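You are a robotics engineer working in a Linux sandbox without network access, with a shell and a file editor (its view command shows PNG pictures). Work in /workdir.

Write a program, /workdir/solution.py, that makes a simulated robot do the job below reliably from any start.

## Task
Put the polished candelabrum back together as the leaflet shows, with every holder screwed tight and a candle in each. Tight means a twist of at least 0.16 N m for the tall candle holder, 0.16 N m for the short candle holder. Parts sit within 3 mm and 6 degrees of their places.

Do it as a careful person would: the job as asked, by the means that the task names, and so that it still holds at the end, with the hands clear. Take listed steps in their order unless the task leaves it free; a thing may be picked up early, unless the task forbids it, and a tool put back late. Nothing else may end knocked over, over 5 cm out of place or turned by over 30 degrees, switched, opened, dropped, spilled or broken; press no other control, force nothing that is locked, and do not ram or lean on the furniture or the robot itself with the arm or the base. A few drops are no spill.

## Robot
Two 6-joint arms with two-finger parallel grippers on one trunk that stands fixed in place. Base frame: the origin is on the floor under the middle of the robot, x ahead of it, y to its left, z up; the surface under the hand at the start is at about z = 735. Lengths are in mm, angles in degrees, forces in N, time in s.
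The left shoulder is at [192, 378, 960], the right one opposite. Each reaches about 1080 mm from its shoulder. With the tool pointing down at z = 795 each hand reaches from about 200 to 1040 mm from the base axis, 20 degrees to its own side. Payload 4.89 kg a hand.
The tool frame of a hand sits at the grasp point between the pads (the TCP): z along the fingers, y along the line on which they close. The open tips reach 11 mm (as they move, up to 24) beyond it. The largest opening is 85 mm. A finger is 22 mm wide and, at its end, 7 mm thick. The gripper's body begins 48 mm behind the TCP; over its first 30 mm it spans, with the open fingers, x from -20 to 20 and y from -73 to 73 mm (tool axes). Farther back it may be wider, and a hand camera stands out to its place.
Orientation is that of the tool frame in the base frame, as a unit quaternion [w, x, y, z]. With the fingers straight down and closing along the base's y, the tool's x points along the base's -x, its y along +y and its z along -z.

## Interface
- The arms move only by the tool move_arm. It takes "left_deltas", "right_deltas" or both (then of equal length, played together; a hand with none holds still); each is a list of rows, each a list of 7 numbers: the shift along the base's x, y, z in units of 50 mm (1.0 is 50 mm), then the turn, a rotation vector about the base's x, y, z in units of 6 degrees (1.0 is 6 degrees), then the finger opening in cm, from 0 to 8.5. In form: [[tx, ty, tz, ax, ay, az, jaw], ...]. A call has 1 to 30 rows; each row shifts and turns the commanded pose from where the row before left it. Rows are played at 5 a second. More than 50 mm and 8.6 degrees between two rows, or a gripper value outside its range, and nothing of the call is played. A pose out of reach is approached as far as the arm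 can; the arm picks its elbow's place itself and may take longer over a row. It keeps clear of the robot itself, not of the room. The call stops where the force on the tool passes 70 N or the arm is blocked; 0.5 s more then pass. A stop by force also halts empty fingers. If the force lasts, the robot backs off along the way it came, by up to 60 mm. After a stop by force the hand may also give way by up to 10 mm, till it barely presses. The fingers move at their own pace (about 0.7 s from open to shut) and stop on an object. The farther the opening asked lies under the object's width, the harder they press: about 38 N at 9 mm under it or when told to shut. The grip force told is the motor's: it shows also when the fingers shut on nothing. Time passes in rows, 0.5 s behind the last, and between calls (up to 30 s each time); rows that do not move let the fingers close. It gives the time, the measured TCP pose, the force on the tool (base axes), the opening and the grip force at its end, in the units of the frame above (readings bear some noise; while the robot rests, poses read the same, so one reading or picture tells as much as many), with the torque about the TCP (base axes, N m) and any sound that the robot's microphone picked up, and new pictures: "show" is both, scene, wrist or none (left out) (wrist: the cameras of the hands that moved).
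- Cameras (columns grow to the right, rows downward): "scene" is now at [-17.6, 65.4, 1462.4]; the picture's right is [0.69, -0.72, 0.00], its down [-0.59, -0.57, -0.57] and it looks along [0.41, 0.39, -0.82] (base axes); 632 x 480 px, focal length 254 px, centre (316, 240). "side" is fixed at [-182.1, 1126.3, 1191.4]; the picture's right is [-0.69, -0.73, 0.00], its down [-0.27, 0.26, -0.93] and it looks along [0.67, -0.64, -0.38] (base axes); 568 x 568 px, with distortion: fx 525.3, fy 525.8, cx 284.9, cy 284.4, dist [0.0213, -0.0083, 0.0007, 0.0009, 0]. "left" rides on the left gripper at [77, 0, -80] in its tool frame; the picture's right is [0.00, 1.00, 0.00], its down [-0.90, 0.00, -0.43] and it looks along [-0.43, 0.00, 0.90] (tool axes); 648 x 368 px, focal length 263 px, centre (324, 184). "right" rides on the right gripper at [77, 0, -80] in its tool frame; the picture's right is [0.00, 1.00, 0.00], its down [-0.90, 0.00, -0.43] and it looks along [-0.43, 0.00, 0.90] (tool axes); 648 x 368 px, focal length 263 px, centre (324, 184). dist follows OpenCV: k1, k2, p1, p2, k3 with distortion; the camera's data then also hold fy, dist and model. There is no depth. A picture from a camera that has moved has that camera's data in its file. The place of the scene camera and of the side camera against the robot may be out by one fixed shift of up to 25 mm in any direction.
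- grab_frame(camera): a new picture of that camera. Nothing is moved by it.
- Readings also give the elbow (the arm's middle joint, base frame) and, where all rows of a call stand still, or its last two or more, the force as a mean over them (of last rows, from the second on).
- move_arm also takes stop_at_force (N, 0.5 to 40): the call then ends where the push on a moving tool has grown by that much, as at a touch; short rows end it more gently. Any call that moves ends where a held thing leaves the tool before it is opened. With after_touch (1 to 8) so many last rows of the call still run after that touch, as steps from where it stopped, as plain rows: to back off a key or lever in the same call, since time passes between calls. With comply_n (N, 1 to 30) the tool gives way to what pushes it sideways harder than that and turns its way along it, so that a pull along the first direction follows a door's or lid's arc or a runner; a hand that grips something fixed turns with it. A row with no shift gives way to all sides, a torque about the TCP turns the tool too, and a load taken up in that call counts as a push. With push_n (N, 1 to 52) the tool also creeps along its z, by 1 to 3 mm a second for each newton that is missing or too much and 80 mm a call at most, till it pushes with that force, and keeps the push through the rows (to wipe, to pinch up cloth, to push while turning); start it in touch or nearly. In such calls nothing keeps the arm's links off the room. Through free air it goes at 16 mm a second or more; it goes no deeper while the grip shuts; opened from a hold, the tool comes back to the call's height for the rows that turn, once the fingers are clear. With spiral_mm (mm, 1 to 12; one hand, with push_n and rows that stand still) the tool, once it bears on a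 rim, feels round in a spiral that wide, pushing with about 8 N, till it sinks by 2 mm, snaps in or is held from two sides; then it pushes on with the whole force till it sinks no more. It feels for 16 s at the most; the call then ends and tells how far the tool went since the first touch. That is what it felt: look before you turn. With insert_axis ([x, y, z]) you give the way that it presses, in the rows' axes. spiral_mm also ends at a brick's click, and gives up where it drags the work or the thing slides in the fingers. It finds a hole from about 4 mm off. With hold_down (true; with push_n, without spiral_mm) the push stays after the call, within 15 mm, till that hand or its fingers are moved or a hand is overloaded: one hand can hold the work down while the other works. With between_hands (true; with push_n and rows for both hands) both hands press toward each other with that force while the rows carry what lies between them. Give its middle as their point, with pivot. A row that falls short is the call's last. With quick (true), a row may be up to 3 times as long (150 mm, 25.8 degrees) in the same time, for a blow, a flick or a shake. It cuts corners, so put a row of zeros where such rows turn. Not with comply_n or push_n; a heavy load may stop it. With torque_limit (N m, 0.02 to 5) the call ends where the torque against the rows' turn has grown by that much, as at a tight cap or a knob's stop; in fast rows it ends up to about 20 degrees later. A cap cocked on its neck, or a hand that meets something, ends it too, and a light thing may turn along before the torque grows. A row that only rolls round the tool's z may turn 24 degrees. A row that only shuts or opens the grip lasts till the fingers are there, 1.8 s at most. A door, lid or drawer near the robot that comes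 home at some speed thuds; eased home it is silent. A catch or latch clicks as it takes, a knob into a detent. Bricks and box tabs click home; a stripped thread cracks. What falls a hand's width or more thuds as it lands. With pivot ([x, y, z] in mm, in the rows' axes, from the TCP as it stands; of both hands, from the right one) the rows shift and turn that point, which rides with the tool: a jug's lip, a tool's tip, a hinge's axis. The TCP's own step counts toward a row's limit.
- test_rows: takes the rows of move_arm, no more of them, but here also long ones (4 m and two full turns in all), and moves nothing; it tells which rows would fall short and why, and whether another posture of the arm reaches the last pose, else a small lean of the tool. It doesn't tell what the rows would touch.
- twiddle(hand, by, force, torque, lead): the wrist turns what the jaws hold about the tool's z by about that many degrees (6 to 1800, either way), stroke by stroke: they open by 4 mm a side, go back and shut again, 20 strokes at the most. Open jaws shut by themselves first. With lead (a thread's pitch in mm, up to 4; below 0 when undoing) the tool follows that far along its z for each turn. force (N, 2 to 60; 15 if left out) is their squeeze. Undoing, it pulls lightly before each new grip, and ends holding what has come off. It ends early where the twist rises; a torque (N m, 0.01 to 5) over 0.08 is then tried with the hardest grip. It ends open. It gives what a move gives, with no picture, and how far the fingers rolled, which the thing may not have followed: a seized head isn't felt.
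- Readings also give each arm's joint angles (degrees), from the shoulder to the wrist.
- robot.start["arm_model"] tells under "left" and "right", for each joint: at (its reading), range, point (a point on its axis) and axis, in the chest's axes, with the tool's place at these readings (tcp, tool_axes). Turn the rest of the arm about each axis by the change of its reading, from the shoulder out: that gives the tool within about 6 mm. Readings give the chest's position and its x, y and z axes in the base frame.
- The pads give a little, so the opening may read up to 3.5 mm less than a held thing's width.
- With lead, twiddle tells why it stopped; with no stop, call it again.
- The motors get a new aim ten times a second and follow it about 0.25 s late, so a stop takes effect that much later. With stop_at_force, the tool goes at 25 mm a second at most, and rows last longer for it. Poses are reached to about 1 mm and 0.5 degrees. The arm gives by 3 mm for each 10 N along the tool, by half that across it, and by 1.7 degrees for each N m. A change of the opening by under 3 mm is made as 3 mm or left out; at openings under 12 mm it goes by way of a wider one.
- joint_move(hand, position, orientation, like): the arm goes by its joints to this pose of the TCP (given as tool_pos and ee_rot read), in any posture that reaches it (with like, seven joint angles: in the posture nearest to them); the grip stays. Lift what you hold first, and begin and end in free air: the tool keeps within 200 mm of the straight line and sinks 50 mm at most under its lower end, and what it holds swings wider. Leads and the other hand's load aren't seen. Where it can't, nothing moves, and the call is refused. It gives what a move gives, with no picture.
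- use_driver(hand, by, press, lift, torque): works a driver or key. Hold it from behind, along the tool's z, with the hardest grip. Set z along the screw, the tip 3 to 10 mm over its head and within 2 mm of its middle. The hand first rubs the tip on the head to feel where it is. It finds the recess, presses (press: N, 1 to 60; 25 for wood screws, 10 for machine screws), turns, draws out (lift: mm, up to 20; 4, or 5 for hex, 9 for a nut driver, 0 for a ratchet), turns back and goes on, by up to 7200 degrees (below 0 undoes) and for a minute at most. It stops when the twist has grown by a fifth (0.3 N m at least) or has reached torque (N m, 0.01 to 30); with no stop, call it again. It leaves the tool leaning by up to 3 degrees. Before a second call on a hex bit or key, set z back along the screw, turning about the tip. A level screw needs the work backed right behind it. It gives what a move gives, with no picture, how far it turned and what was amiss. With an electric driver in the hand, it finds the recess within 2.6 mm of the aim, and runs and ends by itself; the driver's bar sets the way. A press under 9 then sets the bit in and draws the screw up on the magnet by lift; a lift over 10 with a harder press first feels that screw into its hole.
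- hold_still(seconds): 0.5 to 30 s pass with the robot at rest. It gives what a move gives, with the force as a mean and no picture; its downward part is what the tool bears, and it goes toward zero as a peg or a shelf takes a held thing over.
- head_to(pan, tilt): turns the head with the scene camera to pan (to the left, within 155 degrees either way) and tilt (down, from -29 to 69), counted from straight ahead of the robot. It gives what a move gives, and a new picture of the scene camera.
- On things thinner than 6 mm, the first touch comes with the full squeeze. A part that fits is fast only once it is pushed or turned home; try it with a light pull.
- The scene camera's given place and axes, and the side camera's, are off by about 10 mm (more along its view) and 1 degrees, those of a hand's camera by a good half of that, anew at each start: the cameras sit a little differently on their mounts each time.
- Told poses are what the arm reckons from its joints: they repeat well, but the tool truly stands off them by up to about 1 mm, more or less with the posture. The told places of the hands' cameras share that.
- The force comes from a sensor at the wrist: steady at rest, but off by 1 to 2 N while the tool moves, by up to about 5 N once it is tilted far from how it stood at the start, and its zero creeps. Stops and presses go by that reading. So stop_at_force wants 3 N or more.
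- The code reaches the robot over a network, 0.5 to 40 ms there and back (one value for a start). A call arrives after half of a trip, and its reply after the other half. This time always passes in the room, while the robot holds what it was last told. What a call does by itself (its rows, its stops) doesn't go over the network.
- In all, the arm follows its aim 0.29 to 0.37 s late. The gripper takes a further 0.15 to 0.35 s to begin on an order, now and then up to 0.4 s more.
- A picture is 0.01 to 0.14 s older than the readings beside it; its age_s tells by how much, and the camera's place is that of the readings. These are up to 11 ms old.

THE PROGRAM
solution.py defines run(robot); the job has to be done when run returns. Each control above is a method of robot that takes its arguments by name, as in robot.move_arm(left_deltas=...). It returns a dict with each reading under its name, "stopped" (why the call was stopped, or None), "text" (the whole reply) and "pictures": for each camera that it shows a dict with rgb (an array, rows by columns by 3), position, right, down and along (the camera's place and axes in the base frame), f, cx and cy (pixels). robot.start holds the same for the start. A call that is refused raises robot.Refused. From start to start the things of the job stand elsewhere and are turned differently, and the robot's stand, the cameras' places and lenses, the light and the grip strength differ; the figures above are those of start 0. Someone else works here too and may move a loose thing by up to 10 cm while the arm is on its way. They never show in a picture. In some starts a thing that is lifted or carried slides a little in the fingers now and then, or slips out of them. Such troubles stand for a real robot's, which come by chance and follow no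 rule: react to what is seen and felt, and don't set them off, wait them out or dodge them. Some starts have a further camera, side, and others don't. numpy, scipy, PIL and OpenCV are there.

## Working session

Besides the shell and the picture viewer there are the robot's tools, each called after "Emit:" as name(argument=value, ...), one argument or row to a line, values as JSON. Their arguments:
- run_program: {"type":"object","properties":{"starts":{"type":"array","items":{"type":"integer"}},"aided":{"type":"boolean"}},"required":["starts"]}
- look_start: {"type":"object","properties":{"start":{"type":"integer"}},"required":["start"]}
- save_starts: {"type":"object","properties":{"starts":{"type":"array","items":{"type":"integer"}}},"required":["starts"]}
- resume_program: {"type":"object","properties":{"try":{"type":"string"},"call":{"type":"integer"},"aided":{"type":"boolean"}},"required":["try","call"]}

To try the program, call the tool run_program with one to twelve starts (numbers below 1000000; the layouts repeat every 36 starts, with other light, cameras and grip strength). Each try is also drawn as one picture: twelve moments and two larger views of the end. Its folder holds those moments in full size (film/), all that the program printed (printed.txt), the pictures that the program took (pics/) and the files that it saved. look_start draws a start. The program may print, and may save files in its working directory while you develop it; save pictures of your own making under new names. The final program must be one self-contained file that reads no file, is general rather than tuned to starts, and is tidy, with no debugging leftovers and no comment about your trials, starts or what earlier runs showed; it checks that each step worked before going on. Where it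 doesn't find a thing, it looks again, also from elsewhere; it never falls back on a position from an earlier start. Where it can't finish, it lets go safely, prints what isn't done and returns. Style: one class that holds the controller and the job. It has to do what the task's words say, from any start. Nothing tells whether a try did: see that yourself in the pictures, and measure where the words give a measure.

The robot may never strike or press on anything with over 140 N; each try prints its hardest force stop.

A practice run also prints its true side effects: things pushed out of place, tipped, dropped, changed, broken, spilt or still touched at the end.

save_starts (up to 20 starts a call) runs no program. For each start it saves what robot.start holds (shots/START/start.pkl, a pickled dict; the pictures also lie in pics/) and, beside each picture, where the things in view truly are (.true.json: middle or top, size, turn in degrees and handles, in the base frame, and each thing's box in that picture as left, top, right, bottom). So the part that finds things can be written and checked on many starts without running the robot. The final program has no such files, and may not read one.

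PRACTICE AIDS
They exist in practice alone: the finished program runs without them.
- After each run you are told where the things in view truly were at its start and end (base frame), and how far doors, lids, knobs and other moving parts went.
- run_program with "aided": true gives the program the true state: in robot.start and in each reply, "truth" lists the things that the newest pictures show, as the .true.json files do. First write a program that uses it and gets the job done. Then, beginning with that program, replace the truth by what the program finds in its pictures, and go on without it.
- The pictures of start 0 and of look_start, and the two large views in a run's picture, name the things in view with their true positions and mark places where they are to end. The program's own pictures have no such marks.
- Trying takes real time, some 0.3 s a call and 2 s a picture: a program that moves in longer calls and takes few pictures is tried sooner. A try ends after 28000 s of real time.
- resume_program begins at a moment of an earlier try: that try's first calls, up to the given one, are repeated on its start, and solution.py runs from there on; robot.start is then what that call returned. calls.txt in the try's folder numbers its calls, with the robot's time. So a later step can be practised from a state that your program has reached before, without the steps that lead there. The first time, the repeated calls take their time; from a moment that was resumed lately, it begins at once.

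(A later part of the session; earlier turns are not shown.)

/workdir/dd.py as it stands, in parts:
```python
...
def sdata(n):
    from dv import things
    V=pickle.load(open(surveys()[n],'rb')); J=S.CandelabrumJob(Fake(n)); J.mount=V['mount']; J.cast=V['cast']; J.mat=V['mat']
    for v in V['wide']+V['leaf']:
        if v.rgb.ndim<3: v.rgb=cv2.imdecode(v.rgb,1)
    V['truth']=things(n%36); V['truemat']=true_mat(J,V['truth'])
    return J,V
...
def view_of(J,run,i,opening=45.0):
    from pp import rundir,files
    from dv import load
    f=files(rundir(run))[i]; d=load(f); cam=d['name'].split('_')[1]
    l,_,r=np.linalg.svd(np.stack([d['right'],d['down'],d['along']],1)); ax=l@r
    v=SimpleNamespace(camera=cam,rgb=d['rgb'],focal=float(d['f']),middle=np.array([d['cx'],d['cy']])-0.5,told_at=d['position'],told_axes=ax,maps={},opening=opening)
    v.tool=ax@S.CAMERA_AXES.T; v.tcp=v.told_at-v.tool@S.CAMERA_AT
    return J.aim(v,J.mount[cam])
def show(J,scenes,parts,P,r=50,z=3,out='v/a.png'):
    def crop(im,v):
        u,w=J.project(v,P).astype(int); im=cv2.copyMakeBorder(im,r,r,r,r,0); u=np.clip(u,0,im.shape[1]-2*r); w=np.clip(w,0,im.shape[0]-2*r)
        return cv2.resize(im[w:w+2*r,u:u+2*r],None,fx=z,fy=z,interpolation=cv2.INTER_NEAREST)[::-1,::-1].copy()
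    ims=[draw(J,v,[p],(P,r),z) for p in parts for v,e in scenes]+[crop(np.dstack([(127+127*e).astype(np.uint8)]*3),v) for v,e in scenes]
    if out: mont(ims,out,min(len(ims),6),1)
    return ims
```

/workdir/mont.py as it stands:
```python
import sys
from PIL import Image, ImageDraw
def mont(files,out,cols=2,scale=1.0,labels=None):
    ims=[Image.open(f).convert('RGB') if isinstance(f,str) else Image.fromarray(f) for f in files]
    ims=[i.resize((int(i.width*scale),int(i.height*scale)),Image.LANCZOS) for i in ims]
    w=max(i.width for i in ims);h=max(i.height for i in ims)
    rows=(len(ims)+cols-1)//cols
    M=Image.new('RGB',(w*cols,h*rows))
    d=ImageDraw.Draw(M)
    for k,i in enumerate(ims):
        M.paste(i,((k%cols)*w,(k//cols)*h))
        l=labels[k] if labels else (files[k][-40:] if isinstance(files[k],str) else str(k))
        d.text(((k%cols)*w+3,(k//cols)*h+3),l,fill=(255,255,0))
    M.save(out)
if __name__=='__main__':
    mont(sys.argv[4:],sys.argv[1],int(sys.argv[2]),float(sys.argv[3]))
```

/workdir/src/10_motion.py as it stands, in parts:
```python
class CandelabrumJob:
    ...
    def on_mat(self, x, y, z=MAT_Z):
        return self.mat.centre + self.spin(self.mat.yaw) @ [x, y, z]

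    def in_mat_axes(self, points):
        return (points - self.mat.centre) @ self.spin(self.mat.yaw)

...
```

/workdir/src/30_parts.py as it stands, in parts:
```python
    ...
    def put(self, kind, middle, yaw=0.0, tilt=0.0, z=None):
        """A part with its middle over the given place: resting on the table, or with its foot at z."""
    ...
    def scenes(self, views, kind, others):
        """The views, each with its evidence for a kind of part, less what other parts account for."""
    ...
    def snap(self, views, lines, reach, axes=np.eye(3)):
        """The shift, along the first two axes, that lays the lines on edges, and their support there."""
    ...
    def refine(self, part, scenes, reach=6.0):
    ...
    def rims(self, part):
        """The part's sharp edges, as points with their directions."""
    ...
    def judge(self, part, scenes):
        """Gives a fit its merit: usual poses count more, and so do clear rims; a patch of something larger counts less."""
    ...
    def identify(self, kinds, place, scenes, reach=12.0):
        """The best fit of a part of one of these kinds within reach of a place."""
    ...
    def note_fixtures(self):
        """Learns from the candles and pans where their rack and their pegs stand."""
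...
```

Emit:
run_program(
  starts=[1095,1097,1098,1099,1100,1101,1102,1104,1105,1106,1107,1110],
  aided=true,
)

```text
start 1095: the program ran to its end; ended at 2498 s after 1083 calls; force stops 0; side effects: none; picture: runs/038_start1095/film.png
truly, at the start (base frame, mm): fluted column middle [726.0, -196.0, 772.0], turned -65.0 degrees; round collar middle [671.0, -360.0, 745.0], turned 29.0 degrees; candelabrum branch middle [906.0, 116.0, 766.0], turned -111.0 degrees; drip pan middle [458.0, -87.0, 758.0], turned -135.0 degrees; drip pan middle [397.0, -147.0, 758.0], turned -135.0 degrees; drip pan middle [518.0, -147.0, 758.0], turned -135.0 degrees; drip pan middle [458.0, -207.0, 758.0], turned -135.0 degrees; ivory candle middle [670.0, -179.0, 793.0], turned -135.0 degrees; ivory candle middle [627.0, -221.0, 793.0], turned -135.0 degrees; ivory candle middle [585.0, -264.0, 793.0], turned -135.0 degrees; ivory candle middle [542.0, -306.0, 793.0], turned -135.0 degrees; ivory candle middle [500.0, -348.0, 793.0], turned -135.0 degrees; tall candle holder middle [568.0, 131.0, 747.0], turned 91.0 degrees; short candle holder middle [704.0, 201.0, 758.0], turned 18.0 degrees; short candle holder middle [776.0, 232.0, 762.0], turned -45.0 degrees; short candle holder middle [827.0, 320.0, 758.0], turned 75.0 degrees
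truly, at the end (base frame, mm): fluted column middle [653.0, -19.0, 802.0], turned -65.0 degrees; round collar middle [671.0, -360.0, 745.0], turned 29.0 degrees; candelabrum branch middle [906.0, 116.0, 766.0], turned -111.0 degrees; drip pan middle [458.0, -87.0, 758.0], turned -135.0 degrees; drip pan middle [397.0, -147.0, 758.0], turned -135.0 degrees; drip pan middle [518.0, -147.0, 758.0], turned -135.0 degrees; drip pan middle [458.0, -207.0, 758.0], turned -135.0 degrees; ivory candle middle [670.0, -179.0, 793.0], turned -135.0 degrees; ivory candle middle [627.0, -221.0, 793.0], turned -135.0 degrees; ivory candle middle [585.0, -264.0, 793.0], turned -135.0 degrees; ivory candle middle [542.0, -306.0, 793.0], turned -135.0 degrees; ivory candle middle [500.0, -348.0, 793.0], turned -135.0 degrees; tall candle holder middle [568.0, 131.0, 747.0], turned 91.0 degrees; short candle holder middle [704.0, 201.0, 758.0], turned 19.0 degrees; short candle holder middle [776.0, 232.0, 762.0], turned -45.0 degrees; short candle holder middle [827.0, 320.0, 758.0], turned 75.0 degrees
Stopped: no collar is to be found.
Not done: collar, branch, tall holder, pan, pan, pan, pan, short holder, short holder, short holder, short holder, candle, candle, candle, candle, candle.
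fitted 1 troubles 6 searches 29 spirals 0 heard 0 cpu 258

start 1097: the program ran to its end; ended at 1864 s after 632 calls; force stops 0; side effects: none; picture: runs/038_start1097/film.png
truly, at the start (base frame, mm): fluted column middle [496.0, 534.0, 772.0], turned 5.0 degrees; round collar middle [547.0, 399.0, 753.0], turned 178.0 degrees; candelabrum branch middle [485.0, 723.0, 766.0], turned -66.0 degrees; drip pan middle [285.0, 262.0, 758.0], turned -90.0 degrees; drip pan middle [285.0, 177.0, 758.0], turned -90.0 degrees; drip pan middle [370.0, 262.0, 758.0], turned -90.0 degrees; drip pan middle [370.0, 177.0, 758.0], turned -90.0 degrees; ivory candle middle [500.0, 347.0, 793.0], turned -90.0 degrees; ivory candle middle [500.0, 287.0, 793.0], turned -90.0 degrees; ivory candle middle [500.0, 227.0, 793.0], turned -90.0 degrees; ivory candle middle [500.0, 167.0, 793.0], turned -90.0 degrees; ivory candle middle [500.0, 107.0, 793.0], turned -90.0 degrees; tall candle holder middle [602.0, 386.0, 749.0], turned 162.0 degrees; short candle holder middle [271.0, 658.0, 758.0], turned 136.0 degrees; short candle holder middle [285.0, 712.0, 762.0], turned 0.0 degrees; short candle holder middle [320.0, 811.0, 758.0], turned -80.0 degrees
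truly, at the end (base frame, mm): fluted column middle [376.0, 448.0, 802.0], turned 6.0 degrees; round collar middle [376.0, 448.0, 841.0], turned -178.0 degrees; candelabrum branch middle [375.0, 448.0, 858.0], turned -89.0 degrees; drip pan middle [373.0, 540.0, 876.0], turned -59.0 degrees; drip pan middle [377.0, 357.0, 876.0], turned -89.0 degrees; drip pan middle [467.0, 450.0, 876.0], turned -74.0 degrees; drip pan middle [283.0, 447.0, 876.0], turned -29.0 degrees; ivory candle middle [467.0, 449.0, 940.0], turned -90.0 degrees; ivory candle middle [373.0, 539.0, 940.0], turned -60.0 degrees; ivory candle middle [283.0, 447.0, 940.0], turned -45.0 degrees; ivory candle middle [377.0, 356.0, 940.0], turned -75.0 degrees; ivory candle middle [375.0, 447.0, 955.0], turned -45.0 degrees; tall candle holder middle [375.0, 448.0, 901.0], turned 152.0 degrees; short candle holder middle [377.0, 356.0, 893.0], turned 143.0 degrees; short candle holder middle [467.0, 449.0, 893.0], turned -59.0 degrees; short candle holder middle [374.0, 540.0, 893.0], turned -88.0 degrees
The candelabrum is put together.
fitted 17 troubles 1 searches 1 spirals 2 heard 0 cpu 136

start 1098: the program ran to its end; ended at 1673 s after 570 calls; force stops 0; side effects: none; picture: runs/038_start1098/film.png
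truly, at the start (base frame, mm): fluted column middle [407.0, 388.0, 772.0], turned -40.0 degrees; round collar middle [751.0, 131.0, 745.0], turned 129.0 degrees; candelabrum branch middle [652.0, 663.0, 766.0], turned -175.0 degrees; drip pan middle [435.0, 162.0, 758.0], turned -90.0 degrees; drip pan middle [435.0, 77.0, 758.0], turned -90.0 degrees; drip pan middle [520.0, 162.0, 758.0], turned -90.0 degrees; drip pan middle [520.0, 77.0, 758.0], turned -90.0 degrees; ivory candle middle [650.0, 247.0, 793.0], turned -90.0 degrees; ivory candle middle [650.0, 187.0, 793.0], turned -90.0 degrees; ivory candle middle [650.0, 127.0, 793.0], turned -90.0 degrees; ivory candle middle [650.0, 67.0, 793.0], turned -90.0 degrees; ivory candle middle [650.0, 7.0, 793.0], turned -90.0 degrees; tall candle holder middle [440.0, 256.0, 757.0], turned -162.0 degrees; short candle holder middle [459.0, 517.0, 758.0], turned 94.0 degrees; short candle holder middle [435.0, 612.0, 762.0], turned 0.0 degrees; short candle holder middle [489.0, 694.0, 758.0], turned 107.0 degrees
truly, at the end (base frame, mm): fluted column middle [526.0, 347.0, 802.0], turned -45.0 degrees; round collar middle [525.0, 347.0, 841.0], turned 135.0 degrees; candelabrum branch middle [525.0, 347.0, 858.0], turned -179.0 degrees; drip pan middle [524.0, 438.0, 876.0], turned -44.0 degrees; drip pan middle [526.0, 256.0, 876.0], turned -75.0 degrees; drip pan middle [617.0, 348.0, 876.0], turned -89.0 degrees; drip pan middle [433.0, 345.0, 876.0], turned -75.0 degrees; ivory candle middle [617.0, 349.0, 940.0], turned -90.0 degrees; ivory candle middle [524.0, 439.0, 940.0], turned -60.0 degrees; ivory candle middle [433.0, 347.0, 940.0], turned -75.0 degrees; ivory candle middle [527.0, 255.0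, 940.0], turned -90.0 degrees; ivory candle middle [525.0, 347.0, 955.0], turned -60.0 degrees; tall candle holder middle [525.0, 347.0, 901.0], turned 40.0 degrees; short candle holder middle [526.0, 255.0, 893.0], turned 38.0 degrees; short candle holder middle [617.0, 348.0, 893.0], turned -35.0 degrees; short candle holder middle [524.0, 439.0, 893.0], turned 87.0 degrees
The candelabrum is put together.
fitted 17 troubles 0 searches 0 spirals 0 heard 0 cpu 126

start 1099: the program ran to its end; ended at 1816 s after 599 calls; force stops 0; side effects: none; picture: runs/038_start1099/film.png
truly, at the start (base frame, mm): fluted column middle [587.0, 204.0, 764.0], turned 69.0 degrees; round collar middle [509.0, 123.0, 745.0], turned -30.0 degrees; candelabrum branch middle [909.0, 146.0, 766.0], turned -50.0 degrees; drip pan middle [457.0, -16.0, 758.0], turned -135.0 degrees; drip pan middle [397.0, -76.0, 758.0], turned -135.0 degrees; drip pan middle [518.0, -76.0, 758.0], turned -135.0 degrees; drip pan middle [457.0, -136.0, 758.0], turned -135.0 degrees; ivory candle middle [670.0, -108.0, 793.0], turned -135.0 degrees; ivory candle middle [627.0, -151.0, 793.0], turned -135.0 degrees; ivory candle middle [585.0, -193.0, 793.0], turned -135.0 degrees; ivory candle middle [542.0, -235.0, 793.0], turned -135.0 degrees; ivory candle middle [500.0, -278.0, 793.0], turned -135.0 degrees; tall candle holder middle [832.0, -126.0, 749.0], turned -138.0 degrees; short candle holder middle [723.0, 249.0, 762.0], turned -45.0 degrees; short candle holder middle [856.0, 437.0, 754.0], turned 63.0 degrees; short candle holder middle [736.0, 318.0, 757.0], turned 110.0 degrees
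truly, at the end (base frame, mm): fluted column middle [653.0, 52.0, 802.0], turned 70.0 degrees; round collar middle [653.0, 52.0, 841.0], turned -31.0 degrees; candelabrum branch middle [653.0, 52.0, 858.0], turned -45.0 degrees; drip pan middle [589.0, 117.0, 876.0], turned -135.0 degrees; drip pan middle [718.0, -13.0, 876.0], turned -135.0 degrees; drip pan middle [718.0, 116.0, 876.0], turned -136.0 degrees; drip pan middle [588.0, -12.0, 876.0], turned -135.0 degrees; ivory candle middle [719.0, 116.0, 940.0], turned -135.0 degrees; ivory candle middle [588.0, 117.0, 940.0], turned -135.0 degrees; ivory candle middle [588.0, -12.0, 940.0], turned -135.0 degrees; ivory candle middle [717.0, -13.0, 940.0], turned -135.0 degrees; ivory candle middle [653.0, 52.0, 955.0], turned -135.0 degrees; tall candle holder middle [653.0, 52.0, 901.0], turned 92.0 degrees; short candle holder middle [718.0, 116.0, 893.0], turned -67.0 degrees; short candle holder middle [588.0, 117.0, 893.0], turned 27.0 degrees; short candle holder middle [588.0, -13.0, 893.0], turned 175.0 degrees
The candelabrum is put together.
fitted 17 troubles 1 searches 1 spirals 1 heard 0 cpu 145

start 1100: the program ran to its end; ended at 2055 s after 692 calls; force stops 0; side effects: none; picture: runs/038_start1100/film.png
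truly, at the start (base frame, mm): fluted column middle [584.0, 85.0, 772.0], turned 24.0 degrees; round collar middle [545.0, -228.0, 753.0], turned 113.0 degrees; candelabrum branch middle [982.0, 127.0, 766.0], turned -113.0 degrees; drip pan middle [493.0, -52.0, 758.0], turned -135.0 degrees; drip pan middle [433.0, -112.0, 758.0], turned -135.0 degrees; drip pan middle [553.0, -112.0, 758.0], turned -135.0 degrees; drip pan middle [493.0, -172.0, 758.0], turned -135.0 degrees; ivory candle middle [705.0, -144.0, 793.0], turned -135.0 degrees; ivory candle middle [663.0, -186.0, 793.0], turned -135.0 degrees; ivory candle middle [620.0, -228.0, 793.0], turned -135.0 degrees; ivory candle middle [578.0, -271.0, 793.0], turned -135.0 degrees; ivory candle middle [535.0, -313.0, 793.0], turned -135.0 degrees; tall candle holder middle [624.0, -78.0, 757.0], turned -171.0 degrees; short candle holder middle [712.0, 219.0, 758.0], turned 127.0 degrees; short candle holder middle [779.0, 264.0, 758.0], turned 171.0 degrees; short candle holder middle [844.0, 322.0, 758.0], turned 53.0 degrees
truly, at the end (base frame, mm): fluted column middle [692.0, 27.0, 802.0], turned 23.0 degrees; round collar middle [691.0, 26.0, 841.0], turned 52.0 degrees; candelabrum branch middle [692.0, 27.0, 858.0], turned -136.0 degrees; drip pan middle [628.0, 93.0, 876.0], turned -135.0 degrees; drip pan middle [755.0, -39.0, 876.0], turned -136.0 degrees; drip pan middle [759.0, 91.0, 876.0], turned -136.0 degrees; drip pan middle [625.0, -36.0, 876.0], turned -136.0 degrees; ivory candle middle [758.0, 91.0, 940.0], turned -134.0 degrees; ivory candle middle [628.0, 94.0, 940.0], turned -134.0 degrees; ivory candle middle [626.0, -37.0, 940.0], turned -134.0 degrees; ivory candle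 middle [755.0, -39.0, 940.0], turned -135.0 degrees; ivory candle middle [692.0, 28.0, 955.0], turned -134.0 degrees; tall candle holder middle [691.0, 27.0, 901.0], turned 102.0 degrees; short candle holder middle [758.0, 91.0, 893.0], turned 11.0 degrees; short candle holder middle [626.0, -37.0, 893.0], turned 78.0 degrees; short candle holder middle [756.0, -39.0, 893.0], turned 63.0 degrees
The candelabrum is put together.
fitted 17 troubles 2 searches 1 spirals 1 heard 0 cpu 155

start 1101: the program ran to its end; ended at 1911 s after 647 calls; force stops 0; side effects: none; picture: runs/038_start1101/film.png
truly, at the start (base frame, mm): fluted column middle [589.0, 247.0, 772.0], turned -170.0 degrees; round collar middle [528.0, 171.0, 753.0], turned 81.0 degrees; candelabrum branch middle [936.0, 214.0, 766.0], turned 146.0 degrees; drip pan middle [457.0, 54.0, 758.0], turned -135.0 degrees; drip pan middle [397.0, -6.0, 758.0], turned -135.0 degrees; drip pan middle [518.0, -6.0, 758.0], turned -135.0 degrees; drip pan middle [457.0, -66.0, 758.0], turned -135.0 degrees; ivory candle middle [670.0, -37.0, 793.0], turned -135.0 degrees; ivory candle middle [627.0, -80.0, 793.0], turned -135.0 degrees; ivory candle middle [585.0, -122.0, 793.0], turned -135.0 degrees; ivory candle middle [542.0, -165.0, 793.0], turned -135.0 degrees; ivory candle middle [500.0, -207.0, 793.0], turned -135.0 degrees; tall candle holder middle [709.0, -170.0, 749.0], turned 139.0 degrees; short candle holder middle [755.0, 275.0, 758.0], turned 136.0 degrees; short candle holder middle [800.0, 322.0, 758.0], turned -89.0 degrees; short candle holder middle [876.0, 369.0, 758.0], turned 143.0 degrees
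truly, at the end (base frame, mm): fluted column middle [655.0, 124.0, 802.0], turned -167.0 degrees; round collar middle [655.0, 123.0, 841.0], turned 83.0 degrees; candelabrum branch middle [654.0, 123.0, 858.0], turned 135.0 degrees; drip pan middle [589.0, 189.0, 876.0], turned -120.0 degrees; drip pan middle [720.0, 60.0, 876.0], turned -135.0 degrees; drip pan middle [720.0, 189.0, 876.0], turned -135.0 degrees; drip pan middle [590.0, 58.0, 876.0], turned -134.0 degrees; ivory candle middle [719.0, 189.0, 940.0], turned -135.0 degrees; ivory candle middle [589.0, 188.0, 940.0], turned -135.0 degrees; ivory candle middle [590.0, 58.0, 940.0], turned -135.0 degrees; ivory candle middle [720.0, 59.0, 940.0], turned -134.0 degrees; ivory candle middle [654.0, 123.0, 955.0], turned -135.0 degrees; tall candle holder middle [654.0, 123.0, 901.0], turned 158.0 degrees; short candle holder middle [590.0, 58.0, 893.0], turned 48.0 degrees; short candle holder middle [589.0, 188.0, 893.0], turned 48.0 degrees; short candle holder middle [719.0, 189.0, 893.0], turned 81.0 degrees
The candelabrum is put together.
fitted 17 troubles 0 searches 0 spirals 1 heard 0 cpu 160

start 1102: the program ran to its end; ended at 1805 s after 633 calls; force stops 0; side effects: none; picture: runs/038_start1102/film.png
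truly, at the start (base frame, mm): fluted column middle [749.0, 385.0, 754.0], turned -67.0 degrees; round collar middle [419.0, 361.0, 753.0], turned 178.0 degrees; candelabrum branch middle [601.0, 609.0, 766.0], turned -17.0 degrees; drip pan middle [435.0, 162.0, 758.0], turned -90.0 degrees; drip pan middle [435.0, 77.0, 758.0], turned -90.0 degrees; drip pan middle [520.0, 162.0, 758.0], turned -90.0 degrees; drip pan middle [520.0, 77.0, 758.0], turned -90.0 degrees; ivory candle middle [650.0, 247.0, 793.0], turned -90.0 degrees; ivory candle middle [650.0, 187.0, 793.0], turned -90.0 degrees; ivory candle middle [650.0, 127.0, 793.0], turned -90.0 degrees; ivory candle middle [650.0, 67.0, 793.0], turned -90.0 degrees; ivory candle middle [650.0, 7.0, 793.0], turned -90.0 degrees; tall candle holder middle [527.0, 219.0, 757.0], turned -61.0 degrees; short candle holder middle [412.0, 498.0, 758.0], turned 120.0 degrees; short candle holder middle [435.0, 612.0, 762.0], turned 0.0 degrees; short candle holder middle [426.0, 735.0, 758.0], turned 100.0 degrees
truly, at the end (base frame, mm): fluted column middle [525.0, 346.0, 802.0], turned -50.0 degrees; round collar middle [525.0, 347.0, 841.0], turned 177.0 degrees; candelabrum branch middle [525.0, 348.0, 858.0], turned 1.0 degrees; drip pan middle [433.0, 346.0, 876.0], turned -75.0 degrees; drip pan middle [617.0, 348.0, 876.0], turned -60.0 degrees; drip pan middle [523.0, 439.0, 876.0], turned -75.0 degrees; drip pan middle [525.0, 256.0, 876.0], turned -75.0 degrees; ivory candle middle [523.0, 439.0, 940.0], turned -90.0 degrees; ivory candle middle [432.0, 347.0, 940.0], turned -75.0 degrees; ivory candle middle [526.0, 256.0, 940.0], turned -90.0 degrees; ivory candle middle [616.0, 348.0, 940.0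], turned -75.0 degrees; ivory candle middle [524.0, 348.0, 955.0], turned -60.0 degrees; tall candle holder middle [524.0, 347.0, 901.0], turned 64.0 degrees; short candle holder middle [617.0, 349.0, 893.0], turned 37.0 degrees; short candle holder middle [524.0, 440.0, 893.0], turned -33.0 degrees; short candle holder middle [526.0, 256.0, 893.0], turned -2.0 degrees
The candelabrum is put together.
fitted 17 troubles 0 searches 0 spirals 0 heard 0 cpu 141

start 1104: the program ran to its end; ended at 1877 s after 608 calls; force stops 0; side effects: none; picture: runs/038_start1104/film.png
truly, at the start (base frame, mm): fluted column middle [596.0, 138.0, 764.0], turned -29.0 degrees; round collar middle [682.0, -249.0, 753.0], turned -22.0 degrees; candelabrum branch middle [917.0, 100.0, 766.0], turned 71.0 degrees; drip pan middle [458.0, -87.0, 758.0], turned -135.0 degrees; drip pan middle [397.0, -147.0, 758.0], turned -135.0 degrees; drip pan middle [518.0, -147.0, 758.0], turned -135.0 degrees; drip pan middle [458.0, -207.0, 758.0], turned -135.0 degrees; ivory candle middle [670.0, -179.0, 793.0], turned -135.0 degrees; ivory candle middle [627.0, -221.0, 793.0], turned -135.0 degrees; ivory candle middle [585.0, -264.0, 793.0], turned -135.0 degrees; ivory candle middle [542.0, -306.0, 793.0], turned -135.0 degrees; ivory candle middle [500.0, -348.0, 793.0], turned -135.0 degrees; tall candle holder middle [562.0, -90.0, 757.0], turned -122.0 degrees; short candle holder middle [723.0, 178.0, 762.0], turned -45.0 degrees; short candle holder middle [782.0, 216.0, 758.0], turned -179.0 degrees; short candle holder middle [820.0, 259.0, 758.0], turned -44.0 degrees
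truly, at the end (base frame, mm): fluted column middle [653.0, -19.0, 802.0], turned -24.0 degrees; round collar middle [653.0, -18.0, 841.0], turned -22.0 degrees; candelabrum branch middle [653.0, -19.0, 858.0], turned 45.0 degrees; drip pan middle [589.0, 46.0, 876.0], turned -135.0 degrees; drip pan middle [718.0, -83.0, 876.0], turned -135.0 degrees; drip pan middle [719.0, 46.0, 876.0], turned -135.0 degrees; drip pan middle [588.0, -85.0, 876.0], turned -135.0 degrees; ivory candle middle [719.0, 46.0, 940.0], turned -135.0 degrees; ivory candle middle [588.0, 47.0, 940.0], turned -135.0 degrees; ivory candle middle [588.0, -84.0, 940.0], turned -136.0 degrees; ivory candle middle [718.0, -85.0, 940.0], turned -135.0 degrees; ivory candle middle [653.0, -19.0, 955.0], turned -136.0 degrees; tall candle holder middle [653.0, -19.0, 901.0], turned -165.0 degrees; short candle holder middle [718.0, 46.0, 893.0], turned -73.0 degrees; short candle holder middle [588.0, -84.0, 893.0], turned 45.0 degrees; short candle holder middle [718.0, -84.0, 893.0], turned 68.0 degrees
The candelabrum is put together.
fitted 17 troubles 0 searches 0 spirals 0 heard 0 cpu 145

start 1105: the program ran to its end; ended at 1925 s after 630 calls; force stops 0; side effects: none; picture: runs/038_start1105/film.png
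truly, at the start (base frame, mm): fluted column middle [643.0, 77.0, 772.0], turned -180.0 degrees; round collar middle [832.0, -86.0, 753.0], turned -127.0 degrees; candelabrum branch middle [967.0, 85.0, 766.0], turned 92.0 degrees; drip pan middle [528.0, -87.0, 758.0], turned -135.0 degrees; drip pan middle [468.0, -147.0, 758.0], turned -135.0 degrees; drip pan middle [588.0, -147.0, 758.0], turned -135.0 degrees; drip pan middle [528.0, -207.0, 758.0], turned -135.0 degrees; ivory candle middle [740.0, -179.0, 793.0], turned -135.0 degrees; ivory candle middle [698.0, -221.0, 793.0], turned -135.0 degrees; ivory candle middle [656.0, -263.0, 793.0], turned -135.0 degrees; ivory candle middle [613.0, -306.0, 793.0], turned -135.0 degrees; ivory candle middle [571.0, -348.0, 793.0], turned -135.0 degrees; tall candle holder middle [541.0, -279.0, 757.0], turned 133.0 degrees; short candle holder middle [793.0, 179.0, 762.0], turned -45.0 degrees; short candle holder middle [846.0, 232.0, 762.0], turned -45.0 degrees; short candle holder middle [899.0, 285.0, 762.0], turned -45.0 degrees
truly, at the end (base frame, mm): fluted column middle [722.0, -18.0, 802.0], turned -179.0 degrees; round collar middle [723.0, -18.0, 841.0], turned -123.0 degrees; candelabrum branch middle [723.0, -19.0, 858.0], turned 135.0 degrees; drip pan middle [657.0, 47.0, 876.0], turned -135.0 degrees; drip pan middle [787.0, -83.0, 876.0], turned -135.0 degrees; drip pan middle [787.0, 46.0, 876.0], turned -135.0 degrees; drip pan middle [657.0, -84.0, 876.0], turned -135.0 degrees; ivory candle middle [788.0, 46.0, 940.0], turned -135.0 degrees; ivory candle middle [657.0, 46.0, 940.0], turned -135.0 degrees; ivory candle middle [658.0, -84.0, 940.0], turned -135.0 degrees; ivory candle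 middle [787.0, -84.0, 940.0], turned -135.0 degrees; ivory candle middle [723.0, -19.0, 955.0], turned -135.0 degrees; tall candle holder middle [722.0, -18.0, 901.0], turned 59.0 degrees; short candle holder middle [788.0, 46.0, 893.0], turned -79.0 degrees; short candle holder middle [658.0, 47.0, 893.0], turned -79.0 degrees; short candle holder middle [787.0, -84.0, 893.0], turned -137.0 degrees
The candelabrum is put together.
fitted 17 troubles 2 searches 1 spirals 0 heard 1 cpu 146

start 1106: the program ran to its end; ended at 1703 s after 592 calls; force stops 0; side effects: none; picture: runs/038_start1106/film.png
truly, at the start (base frame, mm): fluted column middle [321.0, 326.0, 772.0], turned 27.0 degrees; round collar middle [655.0, 356.0, 745.0], turned 9.0 degrees; candelabrum branch middle [551.0, 668.0, 766.0], turned 70.0 degrees; drip pan middle [335.0, 262.0, 758.0], turned -90.0 degrees; drip pan middle [335.0, 177.0, 758.0], turned -90.0 degrees; drip pan middle [420.0, 262.0, 758.0], turned -90.0 degrees; drip pan middle [420.0, 177.0, 758.0], turned -90.0 degrees; ivory candle middle [550.0, 347.0, 793.0], turned -90.0 degrees; ivory candle middle [550.0, 287.0, 793.0], turned -90.0 degrees; ivory candle middle [550.0, 227.0, 793.0], turned -90.0 degrees; ivory candle middle [550.0, 167.0, 793.0], turned -90.0 degrees; ivory candle middle [550.0, 107.0, 793.0], turned -90.0 degrees; tall candle holder middle [438.0, 350.0, 757.0], turned 50.0 degrees; short candle holder middle [335.0, 637.0, 762.0], turned 0.0 degrees; short candle holder middle [297.0, 576.0, 758.0], turned 179.0 degrees; short candle holder middle [305.0, 815.0, 758.0], turned 163.0 degrees
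truly, at the end (base frame, mm): fluted column middle [426.0, 448.0, 802.0], turned 27.0 degrees; round collar middle [425.0, 449.0, 841.0], turned 24.0 degrees; candelabrum branch middle [425.0, 448.0, 858.0], turned 90.0 degrees; drip pan middle [333.0, 449.0, 876.0], turned -45.0 degrees; drip pan middle [517.0, 448.0, 876.0], turned -90.0 degrees; drip pan middle [426.0, 540.0, 876.0], turned -75.0 degrees; drip pan middle [424.0, 357.0, 876.0], turned -45.0 degrees; ivory candle middle [426.0, 541.0, 940.0], turned -90.0 degrees; ivory candle middle [333.0, 449.0, 940.0], turned -60.0 degrees; ivory candle middle [425.0, 356.0, 940.0], turned -75.0 degrees; ivory candle middle [518.0, 448.0, 940.0], turned -60.0 degrees; ivory candle middle [425.0, 447.0, 955.0], turned -59.0 degrees; tall candle holder middle [425.0, 448.0, 901.0], turned -115.0 degrees; short candle holder middle [426.0, 540.0, 893.0], turned -40.0 degrees; short candle holder middle [517.0, 448.0, 893.0], turned 138.0 degrees; short candle holder middle [424.0, 356.0, 893.0], turned 159.0 degrees
The candelabrum is put together.
fitted 17 troubles 1 searches 1 spirals 0 heard 0 cpu 132

start 1107: the program ran to its end; ended at 1656 s after 564 calls; force stops 0; side effects: none; picture: runs/038_start1107/film.png
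truly, at the start (base frame, mm): fluted column middle [395.0, 279.0, 772.0], turned -62.0 degrees; round collar middle [649.0, 196.0, 745.0], turned 104.0 degrees; candelabrum branch middle [537.0, 702.0, 766.0], turned -71.0 degrees; drip pan middle [335.0, 212.0, 758.0], turned -90.0 degrees; drip pan middle [335.0, 127.0, 758.0], turned -90.0 degrees; drip pan middle [420.0, 212.0, 758.0], turned -90.0 degrees; drip pan middle [420.0, 127.0, 758.0], turned -90.0 degrees; ivory candle middle [550.0, 297.0, 793.0], turned -90.0 degrees; ivory candle middle [550.0, 237.0, 793.0], turned -90.0 degrees; ivory candle middle [550.0, 177.0, 793.0], turned -90.0 degrees; ivory candle middle [550.0, 117.0, 793.0], turned -90.0 degrees; ivory candle middle [550.0, 57.0, 793.0], turned -90.0 degrees; tall candle holder middle [660.0, 422.0, 749.0], turned -172.0 degrees; short candle holder middle [307.0, 524.0, 758.0], turned 167.0 degrees; short candle holder middle [272.0, 651.0, 754.0], turned -143.0 degrees; short candle holder middle [335.0, 737.0, 762.0], turned 0.0 degrees
truly, at the end (base frame, mm): fluted column middle [426.0, 398.0, 802.0], turned -62.0 degrees; round collar middle [426.0, 399.0, 841.0], turned 119.0 degrees; candelabrum branch middle [426.0, 398.0, 858.0], turned -91.0 degrees; drip pan middle [428.0, 490.0, 876.0], turned -91.0 degrees; drip pan middle [424.0, 307.0, 876.0], turned -90.0 degrees; drip pan middle [519.0, 397.0, 876.0], turned -91.0 degrees; drip pan middle [334.0, 399.0, 876.0], turned -46.0 degrees; ivory candle middle [518.0, 398.0, 940.0], turned -90.0 degrees; ivory candle middle [428.0, 491.0, 940.0], turned -60.0 degrees; ivory candle middle [333.0, 399.0, 940.0], turned -60.0 degrees; ivory candle middle [426.0, 306.0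, 940.0], turned -90.0 degrees; ivory candle middle [426.0, 398.0, 955.0], turned -60.0 degrees; tall candle holder middle [426.0, 398.0, 901.0], turned 137.0 degrees; short candle holder middle [427.0, 490.0, 893.0], turned 68.0 degrees; short candle holder middle [334.0, 399.0, 893.0], turned -170.0 degrees; short candle holder middle [425.0, 306.0, 893.0], turned -38.0 degrees
The candelabrum is put together.
fitted 17 troubles 1 searches 1 spirals 0 heard 0 cpu 122

start 1110: the program ran to its end; ended at 1868 s after 634 calls; force stops 0; side effects: none; picture: runs/038_start1110/film.png
truly, at the start (base frame, mm): fluted column middle [614.0, 191.0, 772.0], turned -151.0 degrees; round collar middle [664.0, 279.0, 746.0], turned -1.0 degrees; candelabrum branch middle [912.0, 216.0, 766.0], turned -36.0 degrees; drip pan middle [493.0, 19.0, 758.0], turned -135.0 degrees; drip pan middle [433.0, -41.0, 758.0], turned -135.0 degrees; drip pan middle [553.0, -41.0, 758.0], turned -135.0 degrees; drip pan middle [493.0, -101.0, 758.0], turned -135.0 degrees; ivory candle middle [705.0, -73.0, 793.0], turned -135.0 degrees; ivory candle middle [663.0, -115.0, 793.0], turned -135.0 degrees; ivory candle middle [620.0, -158.0, 793.0], turned -135.0 degrees; ivory candle middle [578.0, -200.0, 793.0], turned -135.0 degrees; ivory candle middle [535.0, -243.0, 793.0], turned -135.0 degrees; tall candle holder middle [881.0, -106.0, 749.0], turned -46.0 degrees; short candle holder middle [746.0, 318.0, 758.0], turned 137.0 degrees; short candle holder middle [789.0, 356.0, 758.0], turned 48.0 degrees; short candle holder middle [864.0, 390.0, 762.0], turned -45.0 degrees
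truly, at the end (base frame, mm): fluted column middle [687.0, 87.0, 802.0], turned -151.0 degrees; round collar middle [687.0, 88.0, 841.0], turned -10.0 degrees; candelabrum branch middle [687.0, 88.0, 858.0], turned -46.0 degrees; drip pan middle [625.0, 154.0, 876.0], turned -136.0 degrees; drip pan middle [751.0, 22.0, 876.0], turned -136.0 degrees; drip pan middle [753.0, 151.0, 876.0], turned -136.0 degrees; drip pan middle [621.0, 25.0, 876.0], turned -136.0 degrees; ivory candle middle [753.0, 151.0, 940.0], turned -135.0 degrees; ivory candle middle [624.0, 155.0, 940.0], turned -135.0 degrees; ivory candle middle [621.0, 24.0, 940.0], turned -135.0 degrees; ivory candle middle [751.0, 22.0, 940.0], turned -135.0 degrees; ivory candle middle [687.0, 88.0, 955.0], turned -134.0 degrees; tall candle holder middle [687.0, 88.0, 901.0], turned 45.0 degrees; short candle holder middle [624.0, 154.0, 893.0], turned 50.0 degrees; short candle holder middle [621.0, 24.0, 893.0], turned 76.0 degrees; short candle holder middle [754.0, 151.0, 893.0], turned -71.0 degrees
The candelabrum is put together.
fitted 17 troubles 0 searches 1 spirals 2 heard 0 cpu 149
```

```bash
cd /workdir; cut -c1-260 runs/038_start1095/log.txt | grep -v "stock missing" | head -50; grep "stock missing" runs/038_start1095/log.txt | sed 's/candle[^|]*| //g; s/pan [^|]*| //g' | head -12; for n in 1097 1099 1100 1105 1106 1107 1110; do echo "== $n"; grep -B4 -A1 "TROUBLE\|HEARD" runs/038_start$n/log.txt | cut -c1-170; done
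```

```text
[0 #1 p0] scene mat [687. -30.   0.] -45.0 0.44
[8 #4 p1] scene mat [692. -29.   0.] -43.5 0.45
[24 #14 p6] mount [-0.91  0.58 -1.94 -0.64  0.24 -0.19] pairs 9 n 372 res 0.12
[47 #25 p11] mount [ 0.09 -0.44 -9.67  0.29 -0.04 -0.35] pairs 9 n 277 res 0.16
[75 #40 p18] mount [-0.31  0.5  -1.33 -0.67  0.15 -0.24] pairs 16 n 564 res 0.2
[75 #40 p18] mount [ 0.18  0.09 -9.91  0.41 -0.04 -0.32] pairs 23 n 731 res 0.19
[90 #45 p20] ===== column None
[112 #49 p22] inspect column [151. -72. 772.] t 0 y 45 d [-0.1 -0.5  0. ] g 241 548 m 0.32 err [1. 0. 0.] t0
[125 #53 p24] locate right [-0.2  0.   0. ] -0.8 0.81
[129 #56 p25]   still column -0.08 -0.02
[129 #56 p25] exact column [150. -72. 772.] t 0 y 45 d [-0.5  0.8  0. ] g 0 0 m 0.0 err [0.5 0.8 0. ] t0
[134 #59 p25] pick column right [-15. -30.] bite 12.0 open 58.0 cost 24 w 41.6 41.8 [ 0.2 -0.1  0.5]
[141 #63 p26] hover right [345. -30.] foot [-20.6   0.   46.7] snap [-0.1  0.1  0. ] 0.59 err [ 0.4 -0.3 -0. ] t0
[147 #64 p26]   touch True left [-0.3 -0.1  0.1] [-2.3, -0.2, 1.3] 41.6
[150 #66 p26] placed column [-26.   0. 802.] t 0 y 90 d [0. 0. 0.] g 0 0 m 0.0 no truth
[150 #67 p27]   sits column 0.64
[150 #67 p27] ===== collar None
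[159 #71 p29] inspect collar [ 229. -233.  752.] t 90 y -5 d [-2.8 -4.2  7.2] g 114 62 m 0.25 err [-2.8 -4.8  7.2] t0
[159 #71 p29] search 1 ['collar']
[196 #90 p38] inspect tall holder [-194.   46.  749.] t 82 y -4 d [-1.2  2.1  0. ] g 630 630 m 0.69 err [-1.6  1.   1.6] t71
[203 #94 p40] inspect short holder [-144.  364.  758.] t 86 y -140 d [ 0.3  0.9 -0.1] g 614 614 m 0.71 err [-0.3  1.6 -0.4] t87
[211 #98 p42] inspect short holder [-147.  191.  758.] t 90 y 158 d [0.  0.5 0.1] g 581 581 m 0.65 err [-1.4 -0.6 -0.4] t89
[226 #103 p44] inspect short holder [ 68. -32. 758.] t 87 y 62 d [-0.2 -0.5  0. ] g 650 645 m 0.74 no truth
[240 #108 p46] inspect short holder [-117.  265.  762.] t 0 y 45 d [0.7 1.6 0. ] g 836 1029 m 0.85 err [-0.5  0.2  0. ] t0
[240 #108 p46] search 2 ['collar']
[273 #124 p53]   near candle [  98. -220.  793.] 0.3
[273 #124 p53]   near candle [  99. -340.  793.] 0.23
[273 #124 p53]   near candle [  99. -280.  793.] 0.13
[283 #128 p55] inspect short holder [-146.  191.  758.] t 90 y 159 d [ 0.4 -0.3  0.3] g 586 578 m 0.65 err [-1.  -0.9 -0. ] t89
[291 #132 p57] inspect short holder [-144.  364.  758.] t 85 y -140 d [-0.2 -0.1  0. ] g 631 631 m 0.71 err [-0.5  1.4 -0.3] t87
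[298 #136 p59] inspect tall holder [-194.   46.  749.] t 82 y -4 d [0.2 0.  0. ] g 621 621 m 0.68 err [-1.4  1.   1.6] t71
[314 #141 p61] inspect short holder [ 68. -32. 758.] t 87 y 61 d [0.2 0.3 0. ] g 602 597 m 0.69 no truth
[328 #146 p63] inspect short holder [-117.  265.  762.] t 0 y 45 d [ 0.3 -0.7  0. ] g 828 1012 m 0.85 err [-0.3 -0.5  0. ] t0
[328 #146 p63] search 3 ['collar']
[361 #162 p70]   near candle [  99. -340.  793.] 0.21
[361 #162 p70]   near tall holder [-194.   46.  749.] 0.29
[370 #166 p72] inspect short holder [-146.  191.  758.] t 90 y 159 d [ 0.   0.2 -0.3] g 592 592 m 0.66 err [-1.  -0.7 -0.4] t89
[386 #171 p74] inspect short holder [ 67. -32. 758.] t 87 y 61 d [-0.3  0.3  0. ] g 695 690 m 0.8 no truth
[400 #176 p76] inspect tall holder [-194.   46.  749.] t 82 y -4 d [0. 0. 0.] g 602 602 m 0.66 err [-1.4  1.   1.6] t71
[408 #180 p78] inspect short holder [-144.  364.  758.] t 85 y -140 d [ 0.3 -0.5  0. ] g 628 628 m 0.71 err [-0.2  0.9 -0.3] t87
[415 #184 p80] inspect short holder [-117.  265.  762.] t 0 y 45 d [0.  0.2 0. ] g 827 1033 m 0.85 err [-0.3 -0.2  0. ] t0
[415 #184 p80] search 4 ['collar']
[448 #200 p87]   near candle [  98. -101.  793.] 0.18
[448 #200 p87]   near candle [  99. -340.  793.] 0.19
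[461 #204 p89] inspect short holder [-146.  191.  758.] t 90 y 158 d [-0.2  0.  -0.1] g 593 593 m 0.66 err [-1.3 -0.7 -0.4] t89
[468 #208 p91] inspect tall holder [-195.   46.  749.] t 82 y -3 d [-0.3  0.3  0. ] g 628 628 m 0.69 err [-1.7  1.2  1.6] t71
[476 #212 p93] inspect short holder [-144.  364.  758.] t 86 y -139 d [-0.2  0.  -0. ] g 637 637 m 0.72 err [-0.4  0.9 -0.4] t87
[492 #217 p95] inspect short holder [ 67. -32. 758.] t 87 y 62 d [0.2 0.  0. ] g 631 627 m 0.72 no truth
[506 #222 p97] inspect short holder [-117.  265.  762.] t 0 y 45 d [ 0.3 -0.   0. ] g 830 1035 m 0.85 err [ 0.  -0.3  0. ] t0
[506 #222 p97] TROUBLE no collar is to be found
[90 #45 p20] stock missing [] base [-26   0 814] t0 8451 | branch [ 58 274 767] t0 1641 | short  [-117  263  762] t0 856 | short  [ 67 -32 758] t87 597 | column [151 -72 772] t0 552 | collar [ 228 -228  745] t0 543 | short  [-146  190  758] t88 503 | short  [-144  363  758] t86 427 | tall h [-192   45  749] t82 355
[186 #86 p36] stock missing ['collar'] base [-26   0 814] t0 8451 | branch [ 58 274 767] t0 1641 | short  [-117  263  762] t0 856 | short  [ 67 -32 758] t87 597 | short  [-146  190  758] t88 503 | short  [-144  363  758] t86 427 | tall h [-192   45  749] t82 355
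[273 #124 p53] stock missing ['collar'] base [-26   0 814] t0 8451 | branch [ 58 274 767] t0 1641 | tall h [-194   46  749] t82 630 | short  [-144  364  758] t86 614 | short  [-147  191  758] t90 581 | short  [ 68 -32 758] t87 645 | short  [-117  265  762] t0 1029
[361 #162 p70] stock missing ['collar'] base [-26   0 814] t0 8451 | branch [ 58 274 767] t0 1641 | short  [-146  191  758] t90 578 | short  [-144  364  758] t85 631 | tall h [-194   46  749] t82 621 | short  [ 68 -32 758] t87 597 | short  [-117  265  762] t0 1012
[448 #200 p87] stock missing ['collar'] base [-26   0 814] t0 8451 | branch [ 58 274 767] t0 1641 | short  [-146  191  758] t90 592 | short  [ 67 -32 758] t87 690 | tall h [-194   46  749] t82 602 | short  [-144  364  758] t85 628 | short  [-117  265  762] t0 1033
[538 #238 p104] stock missing [] base [-26   0 814] t0 8451 | branch [ 58 274 767] t0 1641 | short  [-146  191  758] t90 593 | tall h [-195   46  749] t82 628 | short  [-144  364  758] t86 637 | short  [ 67 -32 758] t87 627 | short  [-117  265  762] t0 1035 | collar [ 229 -227  745] t0 442
[583 #258 p113] stock missing ['collar'] base [-26   0 814] t0 8451 | branch [ 58 274 767] t0 1641 | short  [-146  191  758] t90 593 | tall h [-195   46  749] t82 628 | short  [-144  364  758] t86 637 | short  [ 67 -32 758] t87 627 | short  [-117  265  762] t0 1035
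[669 #296 p130] stock missing ['collar'] base [-26   0 814] t0 8451 | branch [ 58 274 767] t0 1641 | short  [-146  191  758] t90 594 | short  [ 67 -32 758] t87 696 | tall h [-195   46  749] t82 610 | short  [-144  364  758] t85 634 | short  [-117  264  762] t0 1047
[758 #334 p147] stock missing ['collar'] base [-26   0 814] t0 8451 | branch [ 58 274 767] t0 1641 | short  [-146  191  758] t90 588 | tall h [-195   46  749] t82 632 | short  [-144  364  758] t85 632 | short  [ 68 -32 758] t87 708 | short  [-117  264  762] t0 1026
[845 #372 p164] stock missing ['collar'] base [-26   0 814] t0 8451 | branch [ 58 274 767] t0 1641 | short  [-146  191  758] t90 577 | tall h [-194   47  749] t82 621 | short  [-144  364  758] t85 631 | short  [ 68 -32 758] t87 604 | short  [-117  265  762] t0 1012
[934 #410 p181] stock missing [] base [-26   0 814] t0 8451 | branch [ 58 274 767] t0 1641 | short  [-146  191  758] t90 583 | short  [ 68 -32 758] t87 663 | tall h [-194   47  749] t82 627 | short  [-144  364  758] t89 633 | short  [-117  265  762] t0 991 | collar [ 228 -227  745] t0 547
[980 #430 p190] stock missing ['collar'] base [-26   0 814] t0 8451 | branch [ 58 274 767] t0 1641 | short  [-146  191  758] t90 583 | short  [ 68 -32 758] t87 663 | tall h [-194   47  749] t82 627 | short  [-144  364  758] t89 633 | short  [-117  265  762] t0 991
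== 1097
[673 #275 p85] locate left [-1.4 -0.2  0. ] 0.0 0.59
[678 #278 p86]   still short holder 0.74 0.74
[678 #278 p86] exact short holder [-115.  263.  762.] t 0 y 0 d [ 0.1 -1.1  0. ] g 0 0 m 0.0 err [-0.2 -0.9  0. ] t0
[683 #281 p86] pick short holder left [30.  0.] bite 8.5 open 48.5 cost 17 w 20.1 0.0 [-0.7  0.   0.2]
[687 #283 p86] TROUBLE the short holder was not caught
    persist>fit
== 1099
[1334 #418 p112] locate left [-1.2 -0.3  0. ] 0.0 0.63
[1339 #421 p113]   still short holder 0.87 0.87
[1339 #421 p113] exact short holder [   2. -359.  762.] t 0 y 45 d [ 0.4 -0.3  0. ] g 0 0 m 0.0 no truth
[1344 #424 p113] pick short holder left [0. 0.] bite 8.5 open 48.5 cost 9 w 19.6 0.0 [-0.2  0.2 -0.2]
[1348 #426 p113] TROUBLE the short holder was not caught
    persist>fit
== 1100
[281 #127 p42]   still branch 0.58 0.55
[281 #127 p42] exact branch [105. 287. 767.] t 0 y 113 d [-0.2 -1.   0. ] g 0 0 m 0.0 err [ 0.9 -1.6  0.8] t0 yaw 0.3
[286 #130 p42] pick branch left [292.  30.] bite 12.0 open 46.0 cost 25 w 28.1 35.1 [-0.1 -0.1  0.3]
STOPPED #133 stopped in row 5 (left hand): the held thing left the tool; the commanded pose is now the measured one
[291 #133 p42] TROUBLE the left hand was stopped on its way
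    persist>fit>hover_over>travel
--
[1609 #531 p140] exact short holder [-14. 226. 762.] t 0 y 45 d [ 0.2 -0.5  0. ] g 0 0 m 0.0 err [ 0.2 -0.6  0. ] t0
[1614 #534 p140] pick short holder left [-45.   0.] bite 8.5 open 48.5 cost 8 w 30.4 33.6 [ 0.2  0.5 -0.5]
[1621 #538 p141] hover left [315.   0.] foot [-0.2 -0.  41.7] snap [ 5.1 -3.5  0. ] 0.18 err [ 0.1 -0.6 11.7] t0
[1623 #539 p141]   touch True left [18.1 -0.3 -0.5] [0.4, 0.7, 1.0] 30.7
[1624 #540 p141] TROUBLE the short holder did not go onto its place
    persist>fit
== 1105
[776 #301 p89] exact short holder [-115.  188.  762.] t 0 y 45 d [-0.4 -0.5  0. ] g 0 0 m 0.0 err [ 0.3 -1.2  0. ] t0
[781 #304 p89] pick short holder left [300.   0.] bite 8.5 open 48.5 cost 8 w 29.6 31.7 [ 0.1 -0.5 -0.1]
[789 #309 p90] hover left [300.   0.] foot [ 0.5  0.  42.1] snap [5.1 0.7 0. ] 0.17 err [-0.5 -0.4 12.4] t3
[791 #310 p90]   touch True left [20.5 -0.   0.2] [-0.1, -0.5, 0.5] 29.6
[792 #311 p90] TROUBLE the short holder did not go onto its place
    persist>fit
--
[1153 #381 p106] locate left [-0.7  0.1  0. ] 0.0 0.49
[1160 #384 p107]   still short holder 0.89 0.89
[1160 #384 p107] exact short holder [-116.  339.  762.] t 0 y 45 d [-0.2  0.   0. ] g 0 0 m 0.0 err [ 0.6 -0.5  0. ] t0
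[1165 #387 p107] pick short holder left [-45.   0.] bite 8.5 open 48.5 cost 8 w 30.4 33.2 [-0.2  0.5 -0.2]
HEARD #391 ['heard: thud']
STOPPED #391 stopped in row 12 (left hand): the held thing left the tool; the commanded pose is now the measured one
[1173 #391 p107] TROUBLE the left hand was stopped on its way
    persist>fit>hover_over>travel
== 1106
[363 #175 p52] inspect tall holder [   1. -359.  769.] t 0 y 0 d [-0.2  0.7  0. ] g 965 1093 m 0.84 err [ 1.  -0.5  0. ] t0
[376 #179 p54] locate left [-0.2  0.4  0. ] 0.2 0.58
[381 #182 p55]   still tall holder -1.0 -0.77
[381 #182 p55] not there any more
[381 #182 p55] TROUBLE the tall holder was not caught
    persist>fit
== 1107
[361 #180 p54] locate left [ 0.2 -0.1  0. ] -0.5 0.56
[367 #183 p55]   still tall holder 0.92 0.92
[367 #183 p55] exact tall holder [ 91. 315. 769.] t 0 y 0 d [ 0.4 -0.2  0. ] g 0 0 m 0.0 err [ 1.2 -0.1  0. ] t0
[372 #186 p55] pick tall holder left [0. 0.] bite 12.0 open 48.5 cost 0 w 20.0 0.1 [0.2 0.1 0.1]
[376 #188 p55] TROUBLE the tall holder was not caught
    persist>fit
== 1110
```

```bash
cd /workdir; cat > t41.py <<'E'
from dd import *
run=int(sys.argv[1]); kind=sys.argv[2]; x,y=map(float,sys.argv[3:5]); I=list(map(int,sys.argv[5:]))
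J,V=sdata(run); J.leaflet=V['leaflet']; P=J.on_mat(x,y,745)
J.parts=[p for p in V['parts'] if np.linalg.norm((p.middle-P)[:2])>25]; J.note_fixtures()
views=[view_of(J,run,i,58.0) for i in I]
sc=J.scenes(views,kind,J.parts)
fit=J.identify([kind],P,sc,16.0); print(fit and (J.in_mat_axes(fit.middle),fit.tilt,fit.gain,fit.merit,fit.match))
f0=J.judge(J.refine(J.put(kind,P),sc),sc); print(J.in_mat_axes(f0.middle),f0.gain,f0.merit,f0.match,J.snap(views,J.rims(f0),3.0))
show(J,sc,[fit,f0],P,70,2)
mont([v.rgb[::-1,::-1] for v in views]+[np.dstack([(127+127*e[::-1,::-1]).astype(np.uint8)]*3) for v,e in sc],'v/b.png',2,1)
print(J.cast)
E
python t41.py 1095 collar 228 -228 28 29
```

```text
(array([ 228.9 , -232.37,  752.17]), 90, np.float64(112.85036716255863), np.float64(61.577979237698045), np.float64(0.2436233155750689))
[ 236.22 -229.16  745.  ] -10.740841637380111 -10.740841637380111 -0.02019903822824221 (array([-1.3,  1.4,  0. ]), np.float64(0.1908273050382176))
{'left': (0.016938364133238792, -0.021146222949028015), 'right': (-0.11024153977632523, 0.04321833699941635), 'scene': (0.033285848796367645, -0.019351739436388016)}
```

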